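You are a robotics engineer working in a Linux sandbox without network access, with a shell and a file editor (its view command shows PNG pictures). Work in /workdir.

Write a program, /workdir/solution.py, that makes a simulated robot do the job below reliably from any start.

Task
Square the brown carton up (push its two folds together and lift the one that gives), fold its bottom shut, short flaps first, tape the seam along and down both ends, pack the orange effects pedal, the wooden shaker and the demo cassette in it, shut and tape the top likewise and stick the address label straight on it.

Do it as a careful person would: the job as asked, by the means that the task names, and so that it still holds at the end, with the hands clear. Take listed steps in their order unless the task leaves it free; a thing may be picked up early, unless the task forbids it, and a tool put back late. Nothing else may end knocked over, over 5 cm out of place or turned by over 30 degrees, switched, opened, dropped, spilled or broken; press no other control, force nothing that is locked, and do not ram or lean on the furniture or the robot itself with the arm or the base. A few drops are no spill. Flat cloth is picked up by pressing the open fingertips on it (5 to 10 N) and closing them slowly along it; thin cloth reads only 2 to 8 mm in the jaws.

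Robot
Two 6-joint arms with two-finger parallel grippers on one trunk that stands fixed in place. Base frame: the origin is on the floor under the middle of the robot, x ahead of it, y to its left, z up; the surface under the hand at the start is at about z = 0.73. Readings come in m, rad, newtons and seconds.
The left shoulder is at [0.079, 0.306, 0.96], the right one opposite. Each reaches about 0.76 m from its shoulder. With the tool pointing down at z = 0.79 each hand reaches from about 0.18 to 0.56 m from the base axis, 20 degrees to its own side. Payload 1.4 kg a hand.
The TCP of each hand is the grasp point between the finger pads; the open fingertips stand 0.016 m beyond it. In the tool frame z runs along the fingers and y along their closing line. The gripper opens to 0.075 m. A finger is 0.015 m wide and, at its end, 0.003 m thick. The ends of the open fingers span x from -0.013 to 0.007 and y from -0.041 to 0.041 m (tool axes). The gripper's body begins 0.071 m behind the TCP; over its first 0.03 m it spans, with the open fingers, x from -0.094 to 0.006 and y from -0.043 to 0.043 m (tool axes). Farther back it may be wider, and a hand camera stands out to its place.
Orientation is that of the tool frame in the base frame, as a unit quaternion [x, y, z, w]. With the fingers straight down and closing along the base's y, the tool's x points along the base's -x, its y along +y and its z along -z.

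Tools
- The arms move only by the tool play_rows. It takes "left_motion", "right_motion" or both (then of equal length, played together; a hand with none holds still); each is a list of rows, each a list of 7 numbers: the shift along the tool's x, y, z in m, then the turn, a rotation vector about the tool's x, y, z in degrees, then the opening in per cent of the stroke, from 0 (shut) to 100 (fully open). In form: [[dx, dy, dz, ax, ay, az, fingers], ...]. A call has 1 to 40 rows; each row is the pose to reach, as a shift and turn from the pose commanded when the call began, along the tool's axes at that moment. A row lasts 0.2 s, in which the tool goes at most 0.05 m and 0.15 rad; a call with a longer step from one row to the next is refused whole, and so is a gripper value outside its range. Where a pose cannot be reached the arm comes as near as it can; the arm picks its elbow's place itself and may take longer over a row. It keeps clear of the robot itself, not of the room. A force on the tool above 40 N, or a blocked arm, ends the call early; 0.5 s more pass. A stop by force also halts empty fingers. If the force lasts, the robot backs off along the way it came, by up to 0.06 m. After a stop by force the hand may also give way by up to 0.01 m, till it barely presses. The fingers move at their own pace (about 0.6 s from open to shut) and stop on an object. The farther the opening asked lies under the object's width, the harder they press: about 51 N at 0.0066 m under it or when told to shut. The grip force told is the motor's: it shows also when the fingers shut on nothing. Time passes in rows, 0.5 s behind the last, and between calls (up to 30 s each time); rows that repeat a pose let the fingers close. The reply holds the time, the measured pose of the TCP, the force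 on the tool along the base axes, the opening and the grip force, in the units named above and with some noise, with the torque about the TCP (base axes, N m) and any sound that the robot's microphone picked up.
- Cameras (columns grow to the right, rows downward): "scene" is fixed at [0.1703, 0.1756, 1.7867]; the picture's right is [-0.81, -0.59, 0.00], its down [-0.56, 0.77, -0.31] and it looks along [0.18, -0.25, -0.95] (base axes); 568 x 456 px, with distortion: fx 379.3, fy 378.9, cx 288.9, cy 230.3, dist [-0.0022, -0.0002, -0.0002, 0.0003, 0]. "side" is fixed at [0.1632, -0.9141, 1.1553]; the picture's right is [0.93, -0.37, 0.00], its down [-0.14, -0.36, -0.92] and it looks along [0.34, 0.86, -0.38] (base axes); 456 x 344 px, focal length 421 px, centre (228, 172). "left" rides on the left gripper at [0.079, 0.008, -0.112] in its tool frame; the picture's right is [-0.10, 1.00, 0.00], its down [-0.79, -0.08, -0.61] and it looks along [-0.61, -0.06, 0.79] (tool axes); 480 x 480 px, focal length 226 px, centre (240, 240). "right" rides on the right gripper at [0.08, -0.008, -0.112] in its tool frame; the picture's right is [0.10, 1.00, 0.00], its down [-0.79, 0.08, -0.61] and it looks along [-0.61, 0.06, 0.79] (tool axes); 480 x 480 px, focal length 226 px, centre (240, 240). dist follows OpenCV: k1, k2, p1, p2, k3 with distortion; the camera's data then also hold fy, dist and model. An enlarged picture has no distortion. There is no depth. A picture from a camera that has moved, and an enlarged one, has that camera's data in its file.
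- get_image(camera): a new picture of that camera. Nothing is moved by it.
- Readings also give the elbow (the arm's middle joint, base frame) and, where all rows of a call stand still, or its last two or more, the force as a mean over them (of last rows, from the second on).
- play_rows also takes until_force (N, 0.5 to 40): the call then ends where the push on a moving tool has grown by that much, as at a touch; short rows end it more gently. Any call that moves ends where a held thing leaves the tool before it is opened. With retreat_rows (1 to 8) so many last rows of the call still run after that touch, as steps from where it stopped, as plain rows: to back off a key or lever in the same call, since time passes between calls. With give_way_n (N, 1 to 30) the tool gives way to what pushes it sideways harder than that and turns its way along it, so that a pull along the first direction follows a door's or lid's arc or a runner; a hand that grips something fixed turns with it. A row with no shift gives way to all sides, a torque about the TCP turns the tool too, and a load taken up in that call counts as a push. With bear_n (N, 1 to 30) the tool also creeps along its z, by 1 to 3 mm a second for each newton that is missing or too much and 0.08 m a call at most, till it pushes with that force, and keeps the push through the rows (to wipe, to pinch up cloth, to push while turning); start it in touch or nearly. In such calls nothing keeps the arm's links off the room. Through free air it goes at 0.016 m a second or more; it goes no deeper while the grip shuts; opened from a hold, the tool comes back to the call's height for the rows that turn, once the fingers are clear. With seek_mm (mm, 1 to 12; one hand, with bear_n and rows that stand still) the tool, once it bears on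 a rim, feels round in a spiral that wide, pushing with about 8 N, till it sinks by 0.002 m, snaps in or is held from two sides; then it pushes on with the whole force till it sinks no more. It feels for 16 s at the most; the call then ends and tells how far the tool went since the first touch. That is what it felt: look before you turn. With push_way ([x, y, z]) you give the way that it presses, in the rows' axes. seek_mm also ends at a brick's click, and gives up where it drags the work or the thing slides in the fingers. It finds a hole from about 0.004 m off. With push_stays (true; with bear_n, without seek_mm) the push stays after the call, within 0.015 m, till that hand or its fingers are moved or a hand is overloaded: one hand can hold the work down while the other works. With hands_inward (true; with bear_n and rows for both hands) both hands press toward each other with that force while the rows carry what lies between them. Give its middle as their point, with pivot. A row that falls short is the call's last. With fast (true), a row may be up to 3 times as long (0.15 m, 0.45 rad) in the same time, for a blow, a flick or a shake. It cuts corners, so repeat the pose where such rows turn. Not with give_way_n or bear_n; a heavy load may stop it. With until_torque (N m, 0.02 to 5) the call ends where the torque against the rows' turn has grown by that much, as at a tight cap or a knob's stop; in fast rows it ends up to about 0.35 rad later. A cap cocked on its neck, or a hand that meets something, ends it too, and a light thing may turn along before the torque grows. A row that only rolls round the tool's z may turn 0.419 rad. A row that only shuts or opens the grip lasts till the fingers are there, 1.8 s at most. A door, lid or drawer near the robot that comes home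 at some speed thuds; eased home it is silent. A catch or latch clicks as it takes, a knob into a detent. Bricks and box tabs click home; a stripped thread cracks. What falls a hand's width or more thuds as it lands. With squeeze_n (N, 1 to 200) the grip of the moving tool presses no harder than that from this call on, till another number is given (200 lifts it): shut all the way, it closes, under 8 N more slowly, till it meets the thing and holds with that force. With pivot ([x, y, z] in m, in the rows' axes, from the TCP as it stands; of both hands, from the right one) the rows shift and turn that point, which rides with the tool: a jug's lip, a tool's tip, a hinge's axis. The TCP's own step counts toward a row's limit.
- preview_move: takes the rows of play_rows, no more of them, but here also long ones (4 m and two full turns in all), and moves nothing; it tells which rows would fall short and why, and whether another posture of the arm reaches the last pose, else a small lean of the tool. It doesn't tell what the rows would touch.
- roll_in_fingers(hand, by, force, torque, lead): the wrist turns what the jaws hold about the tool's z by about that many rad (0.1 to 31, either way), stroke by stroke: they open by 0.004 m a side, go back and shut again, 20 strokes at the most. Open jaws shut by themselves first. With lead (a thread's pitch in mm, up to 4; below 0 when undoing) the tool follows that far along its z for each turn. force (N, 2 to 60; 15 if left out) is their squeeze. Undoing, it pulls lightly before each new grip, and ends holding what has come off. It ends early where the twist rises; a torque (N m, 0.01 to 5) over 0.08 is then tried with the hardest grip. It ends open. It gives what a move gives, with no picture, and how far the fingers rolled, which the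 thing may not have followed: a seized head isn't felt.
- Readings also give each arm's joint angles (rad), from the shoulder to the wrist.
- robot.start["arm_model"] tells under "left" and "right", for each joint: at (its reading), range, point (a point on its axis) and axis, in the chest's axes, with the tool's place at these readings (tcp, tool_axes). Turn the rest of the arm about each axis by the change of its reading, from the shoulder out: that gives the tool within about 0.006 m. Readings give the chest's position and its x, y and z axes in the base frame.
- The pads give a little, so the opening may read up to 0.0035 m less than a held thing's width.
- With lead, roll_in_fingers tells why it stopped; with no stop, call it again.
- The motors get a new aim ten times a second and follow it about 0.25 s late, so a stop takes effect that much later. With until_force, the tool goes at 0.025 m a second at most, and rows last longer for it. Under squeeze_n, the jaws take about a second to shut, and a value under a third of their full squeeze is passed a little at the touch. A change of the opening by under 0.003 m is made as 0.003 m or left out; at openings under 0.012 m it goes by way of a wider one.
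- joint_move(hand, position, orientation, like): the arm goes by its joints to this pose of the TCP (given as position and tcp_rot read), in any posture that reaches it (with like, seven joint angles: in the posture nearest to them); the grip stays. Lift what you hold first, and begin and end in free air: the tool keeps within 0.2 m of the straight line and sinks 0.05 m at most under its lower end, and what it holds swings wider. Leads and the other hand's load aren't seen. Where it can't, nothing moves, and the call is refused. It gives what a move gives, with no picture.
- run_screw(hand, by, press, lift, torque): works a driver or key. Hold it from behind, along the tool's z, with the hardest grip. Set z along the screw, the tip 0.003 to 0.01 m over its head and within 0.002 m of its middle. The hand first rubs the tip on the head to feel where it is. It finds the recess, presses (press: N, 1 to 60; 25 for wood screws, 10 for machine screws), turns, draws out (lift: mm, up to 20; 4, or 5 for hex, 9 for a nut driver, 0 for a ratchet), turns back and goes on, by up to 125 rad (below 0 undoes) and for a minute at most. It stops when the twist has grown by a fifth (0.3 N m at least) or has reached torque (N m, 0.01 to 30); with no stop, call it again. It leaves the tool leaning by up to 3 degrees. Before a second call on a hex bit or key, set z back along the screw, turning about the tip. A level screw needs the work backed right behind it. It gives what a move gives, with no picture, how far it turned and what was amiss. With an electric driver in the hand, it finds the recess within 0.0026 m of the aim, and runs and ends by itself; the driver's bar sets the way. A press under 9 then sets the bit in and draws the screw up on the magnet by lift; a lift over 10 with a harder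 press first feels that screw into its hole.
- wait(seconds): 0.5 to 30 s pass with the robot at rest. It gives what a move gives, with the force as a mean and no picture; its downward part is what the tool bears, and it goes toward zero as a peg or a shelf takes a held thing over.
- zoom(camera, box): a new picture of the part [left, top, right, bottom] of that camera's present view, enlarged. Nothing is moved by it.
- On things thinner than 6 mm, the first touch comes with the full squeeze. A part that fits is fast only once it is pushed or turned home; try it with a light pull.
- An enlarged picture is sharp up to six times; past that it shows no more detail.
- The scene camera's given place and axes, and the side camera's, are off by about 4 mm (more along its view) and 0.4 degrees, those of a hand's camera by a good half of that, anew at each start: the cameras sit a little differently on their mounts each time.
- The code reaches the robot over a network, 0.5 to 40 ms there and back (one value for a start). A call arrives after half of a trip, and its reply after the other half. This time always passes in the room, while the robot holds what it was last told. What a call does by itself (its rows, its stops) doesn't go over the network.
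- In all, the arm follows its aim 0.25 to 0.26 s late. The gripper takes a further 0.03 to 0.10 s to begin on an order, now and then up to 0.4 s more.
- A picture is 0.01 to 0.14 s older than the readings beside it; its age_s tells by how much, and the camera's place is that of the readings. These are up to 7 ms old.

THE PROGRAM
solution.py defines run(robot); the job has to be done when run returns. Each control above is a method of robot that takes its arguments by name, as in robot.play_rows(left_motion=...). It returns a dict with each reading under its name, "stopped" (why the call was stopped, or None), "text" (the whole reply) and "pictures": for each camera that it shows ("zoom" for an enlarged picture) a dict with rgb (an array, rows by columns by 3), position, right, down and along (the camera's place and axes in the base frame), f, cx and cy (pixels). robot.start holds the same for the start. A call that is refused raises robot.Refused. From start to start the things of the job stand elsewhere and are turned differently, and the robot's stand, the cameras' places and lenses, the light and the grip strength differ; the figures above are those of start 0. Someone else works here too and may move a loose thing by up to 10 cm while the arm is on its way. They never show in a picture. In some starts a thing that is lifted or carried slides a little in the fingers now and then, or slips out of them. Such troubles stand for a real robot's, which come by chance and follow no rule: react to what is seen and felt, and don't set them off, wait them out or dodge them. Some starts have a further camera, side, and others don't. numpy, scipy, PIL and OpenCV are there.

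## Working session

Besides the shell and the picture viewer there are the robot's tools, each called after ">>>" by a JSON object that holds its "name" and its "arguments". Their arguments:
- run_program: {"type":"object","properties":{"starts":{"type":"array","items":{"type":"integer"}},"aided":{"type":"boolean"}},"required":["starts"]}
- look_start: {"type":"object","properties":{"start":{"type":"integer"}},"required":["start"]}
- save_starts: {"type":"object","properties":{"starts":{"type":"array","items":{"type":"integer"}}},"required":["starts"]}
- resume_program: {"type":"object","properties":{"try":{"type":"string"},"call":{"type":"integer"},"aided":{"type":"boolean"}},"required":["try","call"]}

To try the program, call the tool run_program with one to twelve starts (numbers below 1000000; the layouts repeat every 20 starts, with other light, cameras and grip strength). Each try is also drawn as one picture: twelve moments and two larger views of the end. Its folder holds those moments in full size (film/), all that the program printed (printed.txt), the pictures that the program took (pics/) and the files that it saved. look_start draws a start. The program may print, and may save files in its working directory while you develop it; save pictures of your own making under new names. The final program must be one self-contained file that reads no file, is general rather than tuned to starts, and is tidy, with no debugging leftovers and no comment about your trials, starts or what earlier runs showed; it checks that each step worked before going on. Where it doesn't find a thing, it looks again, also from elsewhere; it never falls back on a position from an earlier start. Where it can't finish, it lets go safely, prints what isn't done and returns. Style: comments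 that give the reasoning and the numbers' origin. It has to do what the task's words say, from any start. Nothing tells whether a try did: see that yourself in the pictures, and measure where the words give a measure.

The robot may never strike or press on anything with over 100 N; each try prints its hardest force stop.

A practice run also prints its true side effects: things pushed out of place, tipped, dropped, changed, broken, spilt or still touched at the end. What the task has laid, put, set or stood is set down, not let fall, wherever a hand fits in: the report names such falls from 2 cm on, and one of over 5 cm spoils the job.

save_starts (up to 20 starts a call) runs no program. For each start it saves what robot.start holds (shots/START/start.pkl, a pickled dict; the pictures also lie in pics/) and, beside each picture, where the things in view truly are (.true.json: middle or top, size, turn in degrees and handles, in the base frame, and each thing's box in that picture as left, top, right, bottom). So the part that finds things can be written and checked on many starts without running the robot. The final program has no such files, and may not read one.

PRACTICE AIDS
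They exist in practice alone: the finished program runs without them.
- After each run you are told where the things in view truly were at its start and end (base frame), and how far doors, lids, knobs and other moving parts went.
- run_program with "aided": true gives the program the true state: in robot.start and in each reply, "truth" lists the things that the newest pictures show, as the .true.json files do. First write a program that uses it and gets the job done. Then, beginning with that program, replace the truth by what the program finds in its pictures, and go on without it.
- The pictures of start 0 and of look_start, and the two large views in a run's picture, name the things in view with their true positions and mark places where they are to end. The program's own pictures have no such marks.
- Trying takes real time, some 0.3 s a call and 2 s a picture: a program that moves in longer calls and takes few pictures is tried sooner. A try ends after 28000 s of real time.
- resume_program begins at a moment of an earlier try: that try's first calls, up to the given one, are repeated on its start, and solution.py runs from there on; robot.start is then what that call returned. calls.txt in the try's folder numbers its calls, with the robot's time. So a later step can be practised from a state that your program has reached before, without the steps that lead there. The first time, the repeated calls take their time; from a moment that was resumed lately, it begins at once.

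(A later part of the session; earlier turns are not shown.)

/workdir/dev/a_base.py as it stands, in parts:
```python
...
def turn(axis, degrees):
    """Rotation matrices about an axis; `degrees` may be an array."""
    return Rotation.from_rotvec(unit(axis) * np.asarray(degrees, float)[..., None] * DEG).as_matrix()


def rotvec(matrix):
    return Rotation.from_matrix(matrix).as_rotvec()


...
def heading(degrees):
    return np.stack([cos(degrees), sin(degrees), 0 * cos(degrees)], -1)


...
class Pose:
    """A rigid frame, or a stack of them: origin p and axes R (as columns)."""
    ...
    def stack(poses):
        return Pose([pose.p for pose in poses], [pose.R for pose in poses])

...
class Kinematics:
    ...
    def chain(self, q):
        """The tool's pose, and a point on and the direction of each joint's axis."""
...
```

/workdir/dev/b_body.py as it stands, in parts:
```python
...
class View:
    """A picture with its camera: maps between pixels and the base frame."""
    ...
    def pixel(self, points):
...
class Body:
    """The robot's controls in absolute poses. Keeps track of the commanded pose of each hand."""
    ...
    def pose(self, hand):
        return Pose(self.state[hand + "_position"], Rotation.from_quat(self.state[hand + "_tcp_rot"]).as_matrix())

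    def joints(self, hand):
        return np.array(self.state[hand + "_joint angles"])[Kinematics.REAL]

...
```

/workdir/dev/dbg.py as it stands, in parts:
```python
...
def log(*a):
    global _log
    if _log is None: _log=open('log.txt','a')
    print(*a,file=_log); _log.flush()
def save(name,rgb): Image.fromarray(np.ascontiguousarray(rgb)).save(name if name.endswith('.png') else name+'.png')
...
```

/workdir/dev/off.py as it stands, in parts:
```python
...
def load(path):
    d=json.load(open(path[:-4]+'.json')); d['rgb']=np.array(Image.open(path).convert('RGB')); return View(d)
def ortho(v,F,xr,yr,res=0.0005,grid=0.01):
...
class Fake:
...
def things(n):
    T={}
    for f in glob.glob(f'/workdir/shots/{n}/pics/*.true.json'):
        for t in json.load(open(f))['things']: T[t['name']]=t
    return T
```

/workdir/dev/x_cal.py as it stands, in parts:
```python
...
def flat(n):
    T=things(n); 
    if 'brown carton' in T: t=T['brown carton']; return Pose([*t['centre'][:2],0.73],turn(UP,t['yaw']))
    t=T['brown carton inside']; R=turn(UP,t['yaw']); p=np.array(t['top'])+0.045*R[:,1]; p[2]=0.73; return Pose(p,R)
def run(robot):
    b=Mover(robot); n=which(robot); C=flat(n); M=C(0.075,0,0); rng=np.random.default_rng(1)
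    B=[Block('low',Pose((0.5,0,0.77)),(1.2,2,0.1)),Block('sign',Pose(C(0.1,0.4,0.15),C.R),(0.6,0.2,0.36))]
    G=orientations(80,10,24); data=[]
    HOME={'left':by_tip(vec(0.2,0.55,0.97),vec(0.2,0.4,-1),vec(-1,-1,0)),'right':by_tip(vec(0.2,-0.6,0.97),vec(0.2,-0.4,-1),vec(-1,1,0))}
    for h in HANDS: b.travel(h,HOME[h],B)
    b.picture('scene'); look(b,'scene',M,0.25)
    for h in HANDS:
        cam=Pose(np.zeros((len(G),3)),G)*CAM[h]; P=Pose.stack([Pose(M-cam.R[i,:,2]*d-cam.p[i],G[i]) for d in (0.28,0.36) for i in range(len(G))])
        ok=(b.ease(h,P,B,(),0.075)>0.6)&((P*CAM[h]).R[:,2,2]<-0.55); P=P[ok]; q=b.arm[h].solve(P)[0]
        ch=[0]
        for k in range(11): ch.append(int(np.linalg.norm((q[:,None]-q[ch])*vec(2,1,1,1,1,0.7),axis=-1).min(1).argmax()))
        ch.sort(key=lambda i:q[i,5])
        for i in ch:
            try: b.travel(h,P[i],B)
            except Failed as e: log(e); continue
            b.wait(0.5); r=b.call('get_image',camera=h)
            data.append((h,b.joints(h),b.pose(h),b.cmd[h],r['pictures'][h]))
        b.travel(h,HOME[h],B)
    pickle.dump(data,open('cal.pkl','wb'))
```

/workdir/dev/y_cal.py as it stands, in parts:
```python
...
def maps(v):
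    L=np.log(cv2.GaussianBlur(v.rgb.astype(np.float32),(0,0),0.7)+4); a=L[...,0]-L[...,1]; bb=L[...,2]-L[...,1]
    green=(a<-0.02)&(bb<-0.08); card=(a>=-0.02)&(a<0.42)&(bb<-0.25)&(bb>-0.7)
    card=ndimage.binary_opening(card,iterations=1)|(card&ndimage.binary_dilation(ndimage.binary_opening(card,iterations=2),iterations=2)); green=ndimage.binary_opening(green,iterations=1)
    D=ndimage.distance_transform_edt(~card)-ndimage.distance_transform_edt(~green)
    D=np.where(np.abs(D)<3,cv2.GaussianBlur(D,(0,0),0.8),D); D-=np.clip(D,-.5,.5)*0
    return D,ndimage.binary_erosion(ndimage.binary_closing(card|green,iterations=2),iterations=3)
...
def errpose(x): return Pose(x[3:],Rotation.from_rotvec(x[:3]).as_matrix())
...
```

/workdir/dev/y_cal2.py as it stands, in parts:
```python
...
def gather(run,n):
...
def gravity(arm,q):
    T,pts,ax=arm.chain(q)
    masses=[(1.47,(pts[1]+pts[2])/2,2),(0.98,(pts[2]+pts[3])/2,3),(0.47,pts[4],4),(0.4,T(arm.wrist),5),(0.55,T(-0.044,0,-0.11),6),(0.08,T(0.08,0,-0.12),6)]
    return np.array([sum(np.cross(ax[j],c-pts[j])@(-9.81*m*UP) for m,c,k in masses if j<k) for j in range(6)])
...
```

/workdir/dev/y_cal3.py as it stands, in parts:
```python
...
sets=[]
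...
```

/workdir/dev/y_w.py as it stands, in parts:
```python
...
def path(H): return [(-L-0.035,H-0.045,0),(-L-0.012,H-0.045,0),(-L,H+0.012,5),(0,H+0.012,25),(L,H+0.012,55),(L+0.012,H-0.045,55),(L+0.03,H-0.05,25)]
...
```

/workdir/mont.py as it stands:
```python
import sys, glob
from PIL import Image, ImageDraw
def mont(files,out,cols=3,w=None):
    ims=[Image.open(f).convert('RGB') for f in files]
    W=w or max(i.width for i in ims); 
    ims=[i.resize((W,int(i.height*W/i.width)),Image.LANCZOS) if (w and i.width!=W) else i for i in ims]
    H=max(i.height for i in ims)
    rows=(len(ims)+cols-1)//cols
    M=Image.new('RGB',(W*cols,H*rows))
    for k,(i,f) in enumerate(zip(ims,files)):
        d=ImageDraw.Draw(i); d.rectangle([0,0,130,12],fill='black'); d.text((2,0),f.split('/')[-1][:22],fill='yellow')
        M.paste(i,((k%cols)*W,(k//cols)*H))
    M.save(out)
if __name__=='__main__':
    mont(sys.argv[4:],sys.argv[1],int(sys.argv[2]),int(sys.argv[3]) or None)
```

View /workdir/v/scenes0.png

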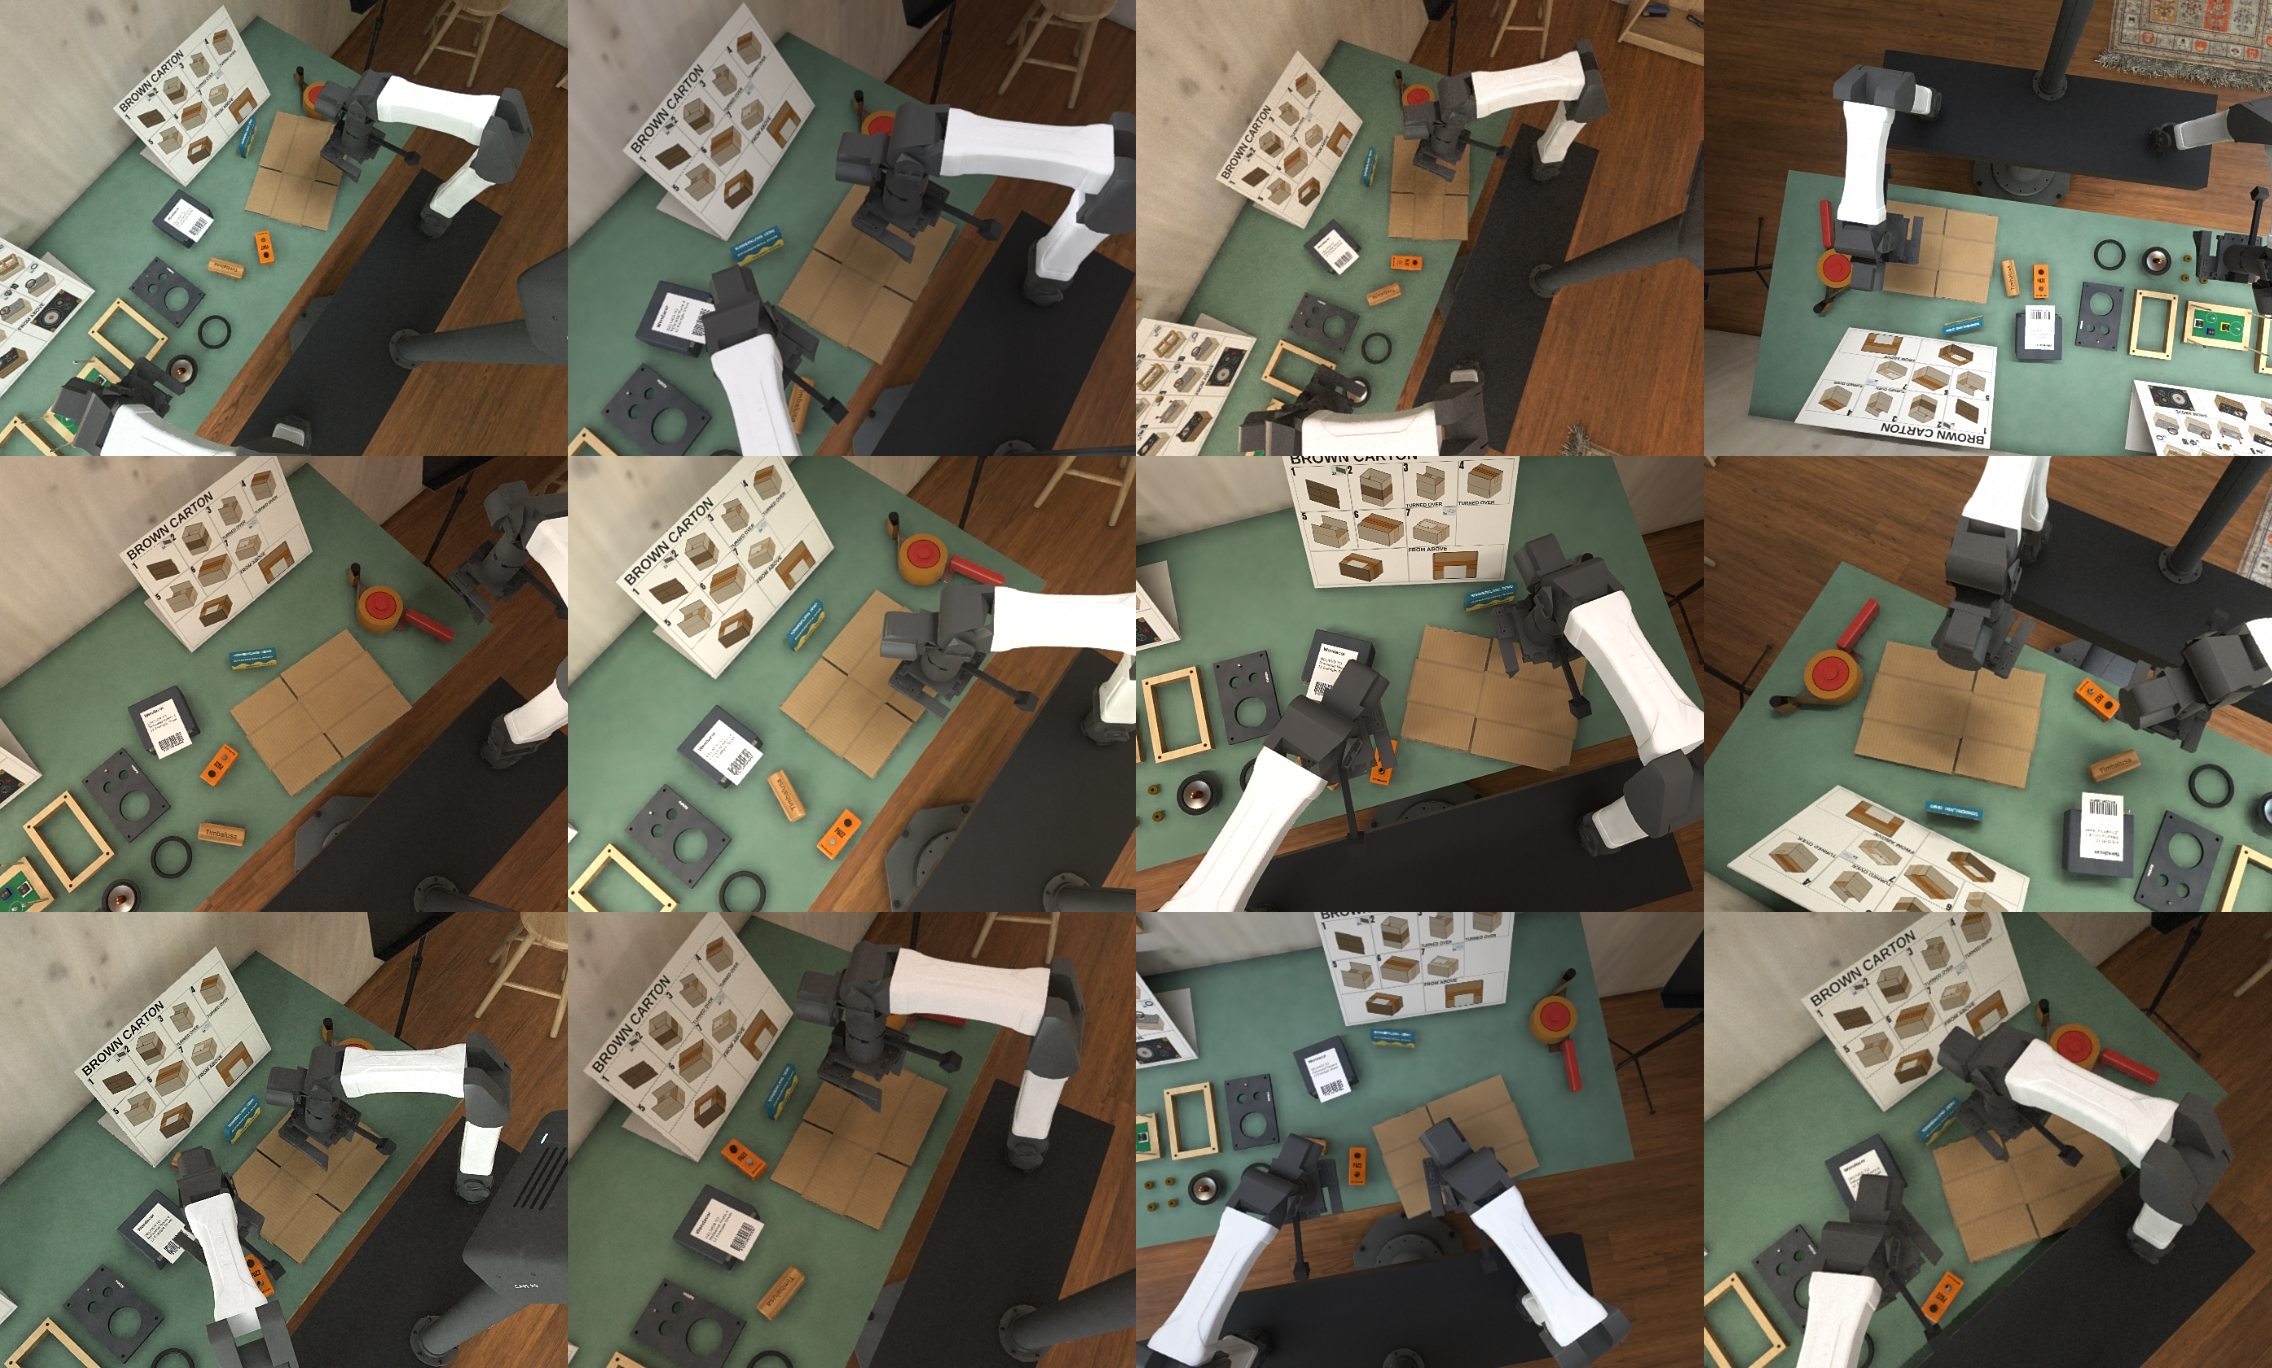

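```bash
cd /workdir/dev; cat > y_cal5.py <<'EOF'
from y_cal3 import *
def true(arm,p,q,T,tau,flex):
    dq=p[:6]+flex*tau
    Bs=Pose(arm.base+p[6:9],Rotation.from_rotvec(p[9:12]).as_matrix())*Pose(-arm.base)
    return Bs*arm.chain(q+dq)[0]*arm.chain(q)[0].inv()*T
for n,k,h in ((0,0,'left'),(0,1,'right'),(9,3,'right')):
    b=Body(Fake(n)); arm=b.arm[h]; S=sets[k]; F=gather('056',0)[h] if n==0 else []
    q=np.array([d['q'] for d in S]); T=Pose.stack([d['T'] for d in S]); tau=np.array([d['tau'] for d in S]); c=np.array([d['c'] for d in S])
    for fl in (0,1):
        def res(p,out=False):
            flex=p[21:27]*fl
            r=(true(arm,p,q,T,tau,flex)(p[12:15])-c)*1000; rv=[]
            for d in F:
                E=d['T'].inv()*true(arm,p,d['q'],d['T'],gravity(arm,d['q']),flex)*errpose(p[15:21]); rv.append(np.linalg.cholesky(d['H']+1e-6*np.eye(6)).T@(np.r_[rotvec(E.R),E.p]-d['x']))
            if out: return r,np.array(rv)
            return np.r_[r.ravel()*2,np.ravel(rv),p/np.r_[[.03]*6,[.02]*3,[.02]*3,[1]*3,[.004]*3,[.0025]*3,[.02]*6]]
        p=optimize.least_squares(res,np.zeros(27),x_scale=0.01,loss='soft_l1').x; r,rv=res(p,True)
        q0=b.joints(h); P0=b.pose(h); E=true(arm,p,q0,P0,gravity(arm,q0),p[21:]*fl)
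        print(n,h,fl,np.round(r.std(0),2),np.round(np.linalg.norm(rv,axis=-1),1),'\n   ',np.round(p[:6]/DEG,1),np.round(p[6:9]*1000),np.round(p[9:12]/DEG,1),'flex',np.round(p[21:]/DEG,2),'start err',np.round((E.p-P0.p)*1000,1),np.round(rotvec(E.R@P0.R.T)/DEG,1))
print(Fake(0).start['arm_model']['left'])
EOF
python3 y_cal5.py
```

```text
0 left 60
0 right 60
9 left 60
9 right 46
0 left 0 [0.64 0.97 0.71] [1.2 1.9 1.6 0.9 2.1 1.4 1.3 2.  3.4 1.6 0.6 1.1] 
    [-0.5  0.5  0.2 -3.6 -1.6  3.7] [-15.   2.   0.] [ 0.3 -0.9  0.2] flex [0. 0. 0. 0. 0. 0.] start err [-1.3  2.1 -0.8] [-0.4 -4.1  4.3]
0 left 1 [0.56 0.81 0.55] [0.9 2.2 1.7 0.9 2.1 0.9 0.9 1.9 2.8 1.7 1.3 0.9] 
    [-0.5 -0.   0.4 -3.7 -1.5  3.7] [-14.   2.  -0.] [ 0.2 -1.   0.2] flex [ 0.    0.05 -0.01  0.21  1.13  0.09] start err [-0.8  1.6 -0.6] [-0.5 -4.4  4.3]
0 right 0 [0.68 0.88 0.71] [1.9 3.5 2.5 3.1 1.7 2.4 0.9 2.8 2.  3.6 2.  2.8] 
    [ 0.4  0.9 -0.3  1.   1.7 -1. ] [ 2.  2. -3.] [ 0.  -1.   0.2] flex [0. 0. 0. 0. 0. 0.] start err [-0.9 -1.8 -0.8] [-1.8  0.5  1.5]
0 right 1 [0.49 0.81 0.39] [1.5 2.2 1.2 1.8 1.  1.7 0.7 1.6 1.4 2.2 1.5 1.8] 
    [ 0.4  0.4 -0.1  0.7  1.8 -1.1] [ 3.  2. -3.] [ 0.1 -1.3  0.2] flex [-0.    0.06  0.01  0.53  1.43  1.75] start err [ 0.  -1.8  0.4] [-1.8 -0.   1.7]
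9 right 0 [1.59 1.52 0.92] 0.0 
    [-0.3  0.7 -0.5  0.7 -2.1  0.1] [-1. -3. -3.] [-0.2 -0.7 -0.1] flex [0. 0. 0. 0. 0. 0.] start err [-2.7  1.4 -0.3] [ 1.6  0.5 -0.6]
9 right 1 [1.51 1.51 0.82] 0.0 
    [-0.4  0.4  0.2  0.1 -2.1  0.1] [-1. -2. -2.] [-0.2 -0.9 -0.2] flex [ 0.    0.03 -0.06  0.42  1.07  0.5 ] start err [-1.8  1.5  0.3] [ 1.7  0.2 -0.6]
{'at': [-0.31887, 0.10856, 0.0, 1.78547, 1.24093, 1.58232, -0.31451], 'range': [[-2.58309, 3.01942], [-1.53589, 2.05949], [0.0, 0.0], [0.03491, 3.05433], [-1.53589, 1.53589], [0.03491, 3.10669], [-2.05949, 2.05949]], 'point': [[0.06, 0.3, -0.0409], [0.079, 0.3062, 0.0], [0.079, 0.3062, 0.0], [0.1062, 0.3152, 0.2624], [0.3449, 0.394, 0.2415], [0.3828, 0.4066, 0.1678], [0.3454, 0.3946, 0.1322]], 'axis': [[0.0, 0.0, -1.0], [-0.3135, 0.9496, 0.0], [0.0, 0.0, 0.0], [-0.3135, 0.9496, 0.0], [-0.3135, 0.9496, 0.0], [0.9496, 0.3135, 0.0066], [-0.0026, -0.013, 0.9999]], 'slides': [False, False, False, False, False, False, False], 'tcp': [0.3017, 0.3961, 0.0011], 'tool_axes': [[-1.0, -0.0044, -0.0027], [-0.0044, 0.9999, 0.0129], [0.0026, 0.013, -0.9999]]}
```

```bash
cd /workdir/dev; cat > y_cal6.py <<'EOF'
from y_cal3 import *
def true(arm,p,q,T,dq):
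    Bs=Pose(arm.base+p[6:9],Rotation.from_rotvec(p[9:12]).as_matrix())*Pose(-arm.base)
    return Bs*arm.chain(q+p[:6]+dq)[0]*arm.chain(q)[0].inv()*T
D=[]
for n,k,h in ((0,0,'left'),(0,1,'right')):
    b=Body(Fake(n)); S=sets[k]
    D.append((b.arm[h],np.array([d['q'] for d in S]),Pose.stack([d['T'] for d in S]),np.array([d['tau'] for d in S]),np.array([d['c'] for d in S]),np.array([d['lag'] for d in S])))
for use in ((0,0,0),(1,0,0),(0,1,0),(1,1,0),(1,0,1),(1,1,1)):
    def res(p,out=False):
        g=p[30:].reshape(3,6); r=[(true(arm,p[15*i:],q,T,use[0]*g[0]*tau+use[1]*g[1]*np.tanh(tau/0.03)+use[2]*g[2]*np.tanh(lag/0.002))(p[15*i+12:15*i+15])-c)*1000 for i,(arm,q,T,tau,c,lag) in enumerate(D)]
        if out: return np.array(r)
        return np.r_[np.ravel(r)*2,p/np.r_[[.03]*6,[.02]*3,[.02]*3,[1]*3,[.03]*6,[.02]*3,[.02]*3,[1]*3,[.02]*18]]
    p=optimize.least_squares(res,np.zeros(48),x_scale=0.01,loss='soft_l1').x; r=res(p,True)
    print(use,np.round(r.std(1),2).tolist(),*np.round(p[30:].reshape(3,6)/DEG,2),np.round(p[9:12]/DEG,1),np.round(p[24:27]/DEG,1))
EOF
python3 y_cal6.py | tail -6
```

```text
(0, 0, 0) [[0.63, 0.96, 0.74], [0.69, 0.88, 0.66]] [0. 0. 0. 0. 0. 0.] [0. 0. 0. 0. 0. 0.] [0. 0. 0. 0. 0. 0.] [ 0.3 -0.8  0.2] [ 0.  -0.9  0.2]
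(1, 0, 0) [[0.57, 0.8, 0.55], [0.46, 0.79, 0.44]] [-0.    0.05 -0.    0.34  1.4   1.13] [0. 0. 0. 0. 0. 0.] [0. 0. 0. 0. 0. 0.] [ 0.2 -1.   0.2] [ 0.1 -1.2  0.2]
(0, 1, 0) [[0.63, 0.97, 0.71], [0.68, 0.86, 0.59]] [ 0.  0.  0.  0. -0. -0.] [-0.    0.06 -0.02  0.27  0.05  0.28] [0. 0. 0. 0. 0. 0.] [ 0.3 -0.8  0.2] [ 0.  -0.9  0.2]
(1, 1, 0) [[0.58, 0.8, 0.55], [0.45, 0.76, 0.39]] [ 0.    0.05 -0.01  0.35  1.18  0.51] [-0.    0.02  0.12  0.1   0.06  0.17] [0. 0. 0. 0. 0. 0.] [ 0.2 -1.   0.2] [ 0.1 -1.2  0.2]
(1, 0, 1) [[0.49, 0.57, 0.55], [0.32, 0.46, 0.41]] [-0.    0.05  0.    0.39  1.4   0.78] [ 0.  0. -0. -0. -0.  0.] [0.14 0.01 0.01 0.   0.04 0.08] [ 0.2 -1.   0.2] [ 0.1 -1.2  0.2]
(1, 1, 1) [[0.49, 0.58, 0.55], [0.33, 0.44, 0.37]] [0.   0.05 0.   0.41 1.11 0.5 ] [0.   0.02 0.05 0.1  0.11 0.07] [ 0.13  0.01  0.01 -0.01  0.01  0.08] [ 0.3 -1.   0.2] [ 0.1 -1.3  0.2]
```

```bash
cd /workdir; python3 - <<'EOF'
import glob,json
for r in ('031','037','039','041','043','045','048','050','052','053','055'):
    out=[]
    for f in sorted(glob.glob(f'runs/{r}_start9/pics/*.json')):
        if 'true' in f: continue
        d=json.load(open(f))
        if d.get('position',[0,0,0])[2]>1.4: out.append(f.split('/')[-1][:-5])
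    print(r,out)
EOF
```

```text
031 ['000_scene']
037 []
039 ['090_zoom', '097_zoom', '100_zoom', '102_zoom', '104_zoom', '106_zoom', '115_zoom', '124_zoom', '128_zoom']
041 ['090_zoom', '125_zoom']
043 ['160_zoom']
045 ['194_zoom', '203_zoom']
048 ['251_zoom']
050 ['264_zoom', '266_zoom', '268_zoom', '270_zoom']
052 ['276_zoom', '279_zoom', '282_zoom']
053 []
055 []
```

```bash
cd /workdir; R=runs; python3 mont.py v/a.png 3 520 $R/039_start9/pics/090_zoom.png $R/039_start9/pics/128_zoom.png $R/041_start9/pics/125_zoom.png $R/043_start9/pics/160_zoom.png $R/045_start9/pics/203_zoom.png $R/052_start9/pics/282_zoom.png; cat $R/039_start9/pics/090_zoom.json; python3 -c "
from PIL import Image; print(Image.open('$R/039_start9/pics/090_zoom.png').size)"
```

```text
{"position": [0.168, 0.1991, 1.8215], "right": [-0.899, -0.4379, 0.0], "down": [-0.4017, 0.8246, -0.3982], "along": [0.1744, -0.358, -0.9173], "f": 1147.6, "cx": 292.5, "cy": 253.3, "age_s": 0.048}(568, 453)
```

View /workdir/v/a.png

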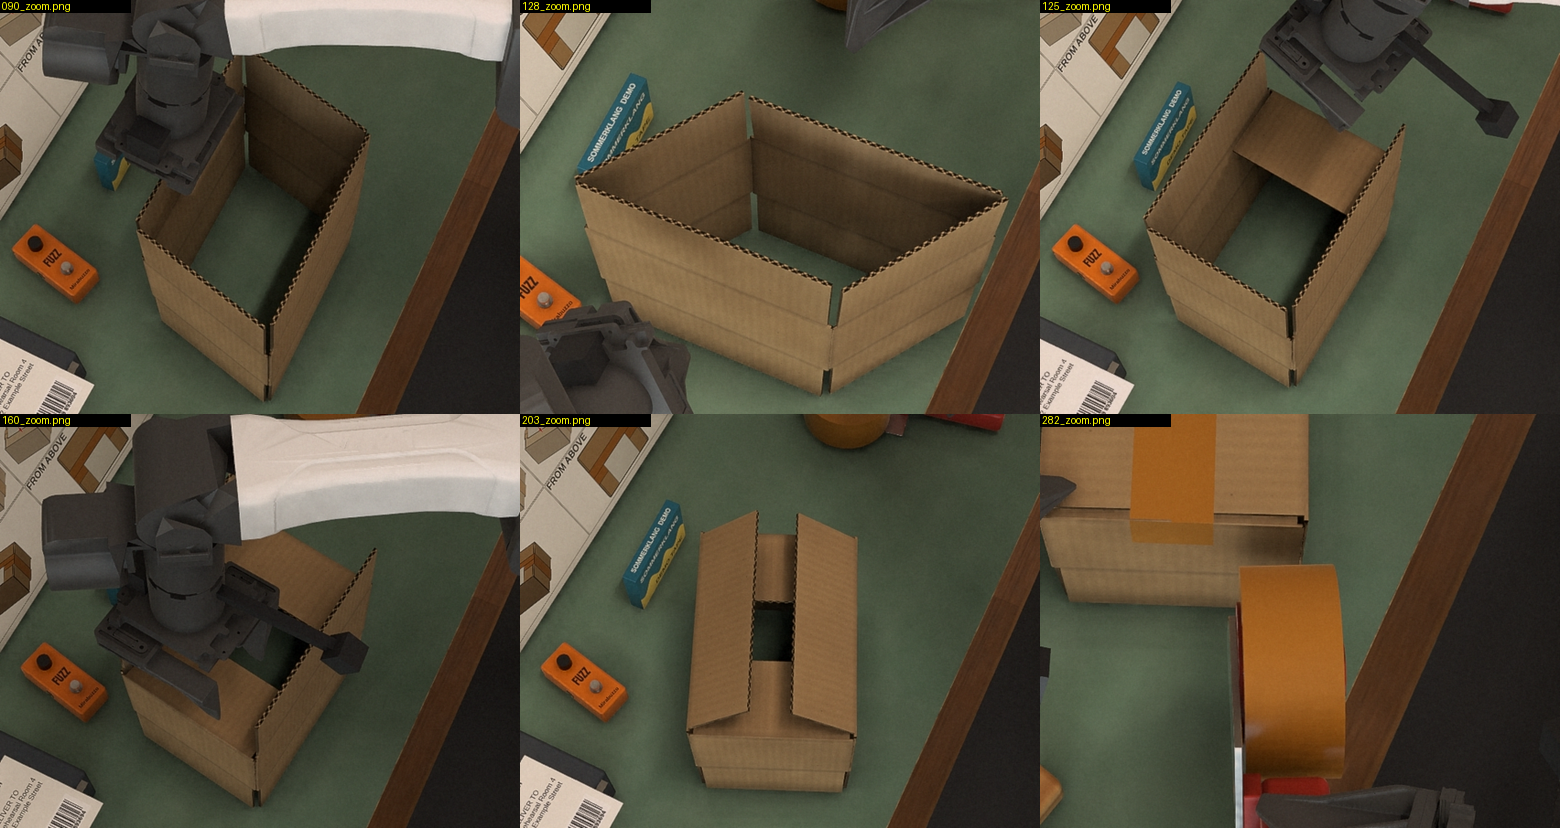

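```bash
cd /workdir/dev; cat > /tmp/t.py <<'EOF'
import sys; sys.path.insert(0,'/workdir/dev')
from off import *
ims=[]
for n in range(20):
    v=View(Fake(n).start['pictures']['scene'])
    F=Pose((0,0,0.73),turn(UP,-90))
    im=ortho(v,F,(-0.4,0.75),(0.08,0.95),0.003,0)
    for x in np.arange(0.2,0.95,0.1):
        for y in np.arange(-0.7,0.4,0.1): cv2.circle(im,(int((-y+0.4)/0.003),int((0.95-x)/0.003)),1,(255,255,0),-1)
    cv2.circle(im,(int((0.2+0.4)/0.003),int((0.95-0.4)/0.003)),4,(255,0,255),1)
    cv2.putText(im,str(n),(5,25),0,0.9,(255,255,0),2); ims.append(im)
Image.fromarray(np.vstack([np.hstack(ims[k:k+5]) for k in range(0,20,5)])).save('/workdir/v/maps.png')
EOF
python3 /tmp/t.py
```

```text
(no output)
```

View /workdir/v/maps.png

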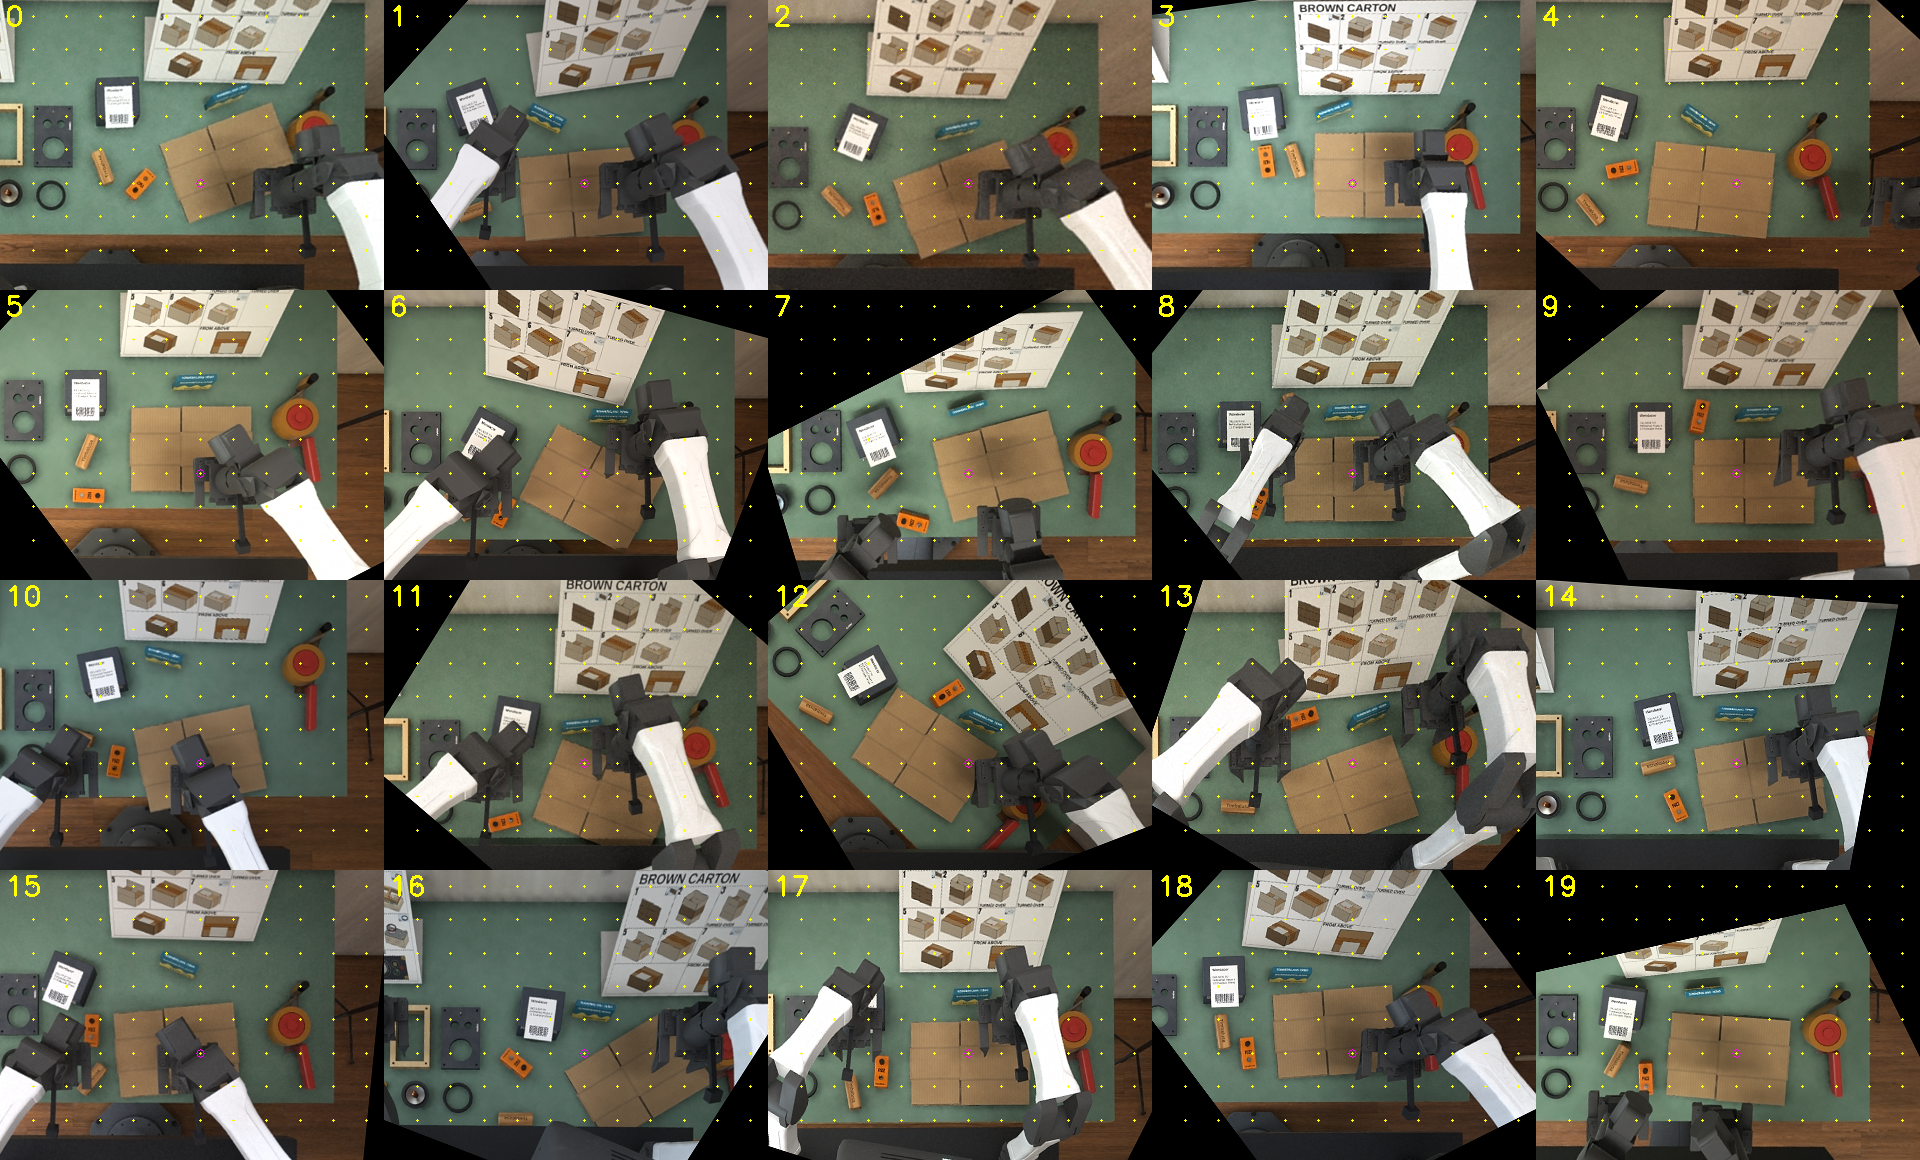

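```bash
cd /workdir
cat > /tmp/t.py <<'EOF'
import sys; sys.path.insert(0,'/workdir/dev')
from off import *
from x_cal import flat
R={}
for n in range(20):
    v=View(Fake(n).start['pictures']['scene']); T=things(n)
    L=np.log(v.rgb.astype(np.float32)+4); A=np.dstack([L[...,0]-L[...,1],L[...,2]-L[...,1],L[...,1]])
    g=(A[...,0]<-0.1)&(A[...,2]>3.8); t=np.median(A[g],0)
    def at(name,P):
        u=np.round(v.pixel(P)).astype(int); ok=(u>=0).all(1)&(u<[568,456]).all(1)
        if not ok.any(): return
        a=A[u[ok,1],u[ok,0]]-t; R.setdefault(name,[]).append(np.median(a,0))
    G=np.array([(x,y,0) for x in np.linspace(-1,1,7) for y in np.linspace(-1,1,7)])
    at('card',flat(n)(G*(0.08,0.1,0)+(0,0,0.01)))
    for k in ('orange effects pedal','wooden shaker','demo cassette','address label'):
        F=Pose(T[k]['centre'],turn(UP,T[k]['yaw'])); s=np.array(T[k]['size'])/2; at(k,F(G*s*0.7+s*UP))
    if 'red tape gun' in T:
        F=Pose(T['red tape gun']['centre'],turn(UP,T['red tape gun']['yaw']))
        at('roll',F(heading(np.arange(0,360,20))*0.046+(0.036,0.009,0.025))); at('handle',F(G*(0.05,0.005,0)+(-0.09,-0.017,0.015)))
    R.setdefault('table',[]).append(t); R.setdefault('tsd',[]).append(A[g].std(0))
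for k,a in R.items():
    a=np.array(a); print(k,len(a),'med',np.round(np.median(a,0),2)); print('    a',np.round(np.sort(a[:,0]),2)); print('    b',np.round(np.sort(a[:,1]),2));print('    l',np.round(np.sort(a[:,2]),2))
EOF
python3 /tmp/t.py
```

```text
card 20 med [ 0.41 -0.18 -0.01]
    a [0.32 0.39 0.4  0.4  0.4  0.4  0.41 0.41 0.41 0.41 0.41 0.41 0.41 0.41 0.41 0.42 0.42 0.42 0.42 0.42]
    b [-0.19 -0.19 -0.19 -0.19 -0.19 -0.19 -0.18 -0.18 -0.18 -0.18 -0.18 -0.18 -0.18 -0.18 -0.18 -0.18 -0.18 -0.18 -0.17  0.  ]
    l [-0.33 -0.11 -0.09 -0.08 -0.08 -0.07 -0.04 -0.03 -0.02 -0.02 -0.01  0.01  0.02  0.03  0.03  0.05  0.05  0.05  0.07  0.07]
orange effects pedal 20 med [ 0.79 -0.79 -0.09]
    a [0.21 0.32 0.66 0.68 0.74 0.76 0.76 0.77 0.78 0.79 0.8  0.8  0.8  0.8  0.81 0.82 0.85 0.86 0.86 0.88]
    b [-1.16 -1.16 -1.15 -1.12 -0.93 -0.91 -0.85 -0.84 -0.82 -0.79 -0.78 -0.74 -0.72 -0.72 -0.65 -0.64 -0.59 -0.36  0.07  0.14]
    l [-0.48 -0.4  -0.32 -0.28 -0.22 -0.19 -0.18 -0.17 -0.13 -0.1  -0.09 -0.08 -0.08 -0.08 -0.07 -0.06 -0.03 -0.01 -0.01  0.4 ]
wooden shaker 20 med [ 0.5  -0.29 -0.04]
    a [0.22 0.22 0.22 0.22 0.48 0.48 0.48 0.49 0.49 0.5  0.5  0.5  0.5  0.51 0.51 0.51 0.51 0.52 0.53 0.53]
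    b [-0.35 -0.33 -0.32 -0.32 -0.32 -0.31 -0.31 -0.3  -0.29 -0.29 -0.29 -0.27 -0.27 -0.25 -0.25 -0.25  0.13  0.14  0.14  0.15]
    l [-0.76 -0.63 -0.54 -0.39 -0.19 -0.12 -0.12 -0.1  -0.06 -0.05 -0.03 -0.03  0.01  0.01  0.01  0.02  0.03  0.05  0.06  0.07]
demo cassette 20 med [-0.24  0.24 -0.09]
    a [-0.51 -0.51 -0.5  -0.47 -0.44 -0.4  -0.38 -0.34 -0.27 -0.26 -0.22 -0.21 -0.19 -0.17 -0.16 -0.15 -0.12 -0.04 -0.02 -0.02]
    b [0.01 0.01 0.08 0.18 0.21 0.23 0.23 0.23 0.23 0.23 0.25 0.25 0.25 0.25 0.27 0.28 0.28 0.28 0.29 0.3 ]
    l [-0.36 -0.32 -0.31 -0.21 -0.21 -0.17 -0.13 -0.11 -0.09 -0.09 -0.09 -0.08 -0.08 -0.07 -0.07 -0.06 -0.05 -0.02  0.02  0.07]
address label 20 med [0.2  0.15 0.72]
    a [0.17 0.18 0.19 0.19 0.19 0.19 0.19 0.2  0.2  0.2  0.21 0.21 0.21 0.21 0.21 0.21 0.21 0.21 0.21 0.21]
    b [0.12 0.12 0.12 0.13 0.14 0.14 0.15 0.15 0.15 0.15 0.15 0.15 0.15 0.15 0.16 0.16 0.17 0.17 0.18 0.19]
    l [-0.93 -0.39  0.41  0.48  0.5   0.56  0.59  0.7   0.7   0.72  0.72  0.74  0.74  0.74  0.75  0.75  0.78  0.78  0.79  0.84]
table 20 med [-0.19 -0.18  4.76]
    a [-0.23 -0.23 -0.23 -0.22 -0.21 -0.21 -0.21 -0.2  -0.2  -0.19 -0.19 -0.18 -0.18 -0.18 -0.17 -0.16 -0.15 -0.14 -0.13 -0.13]
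    b [-0.25 -0.23 -0.22 -0.21 -0.21 -0.2  -0.2  -0.2  -0.19 -0.18 -0.18 -0.16 -0.15 -0.14 -0.14 -0.14 -0.14 -0.12 -0.1  -0.09]
    l [4.62 4.63 4.65 4.66 4.68 4.69 4.71 4.75 4.76 4.76 4.76 4.77 4.77 4.78 4.79 4.82 4.83 4.95 4.99 5.06]
tsd 20 med [0.05 0.04 0.21]
    a [0.03 0.03 0.04 0.04 0.04 0.04 0.04 0.04 0.05 0.05 0.05 0.05 0.05 0.05 0.06 0.06 0.06 0.07 0.08 0.1 ]
    b [0.03 0.03 0.03 0.03 0.03 0.03 0.03 0.03 0.03 0.04 0.04 0.04 0.04 0.04 0.04 0.04 0.04 0.04 0.04 0.05]
    l [0.15 0.16 0.17 0.17 0.18 0.18 0.18 0.2  0.2  0.21 0.21 0.21 0.21 0.21 0.21 0.21 0.22 0.23 0.23 0.23]
roll 4 med [ 0.35 -0.12 -0.36]
    a [0.19 0.22 0.47 0.64]
    b [-0.67 -0.39  0.16  0.17]
    l [-1.   -0.38 -0.33  0.71]
handle 4 med [ 0.73  0.07 -0.9 ]
    a [0.18 0.19 1.28 1.39]
    b [-0.05 -0.03  0.17  0.17]
    l [-1.24 -1.12 -0.67  0.74]
```

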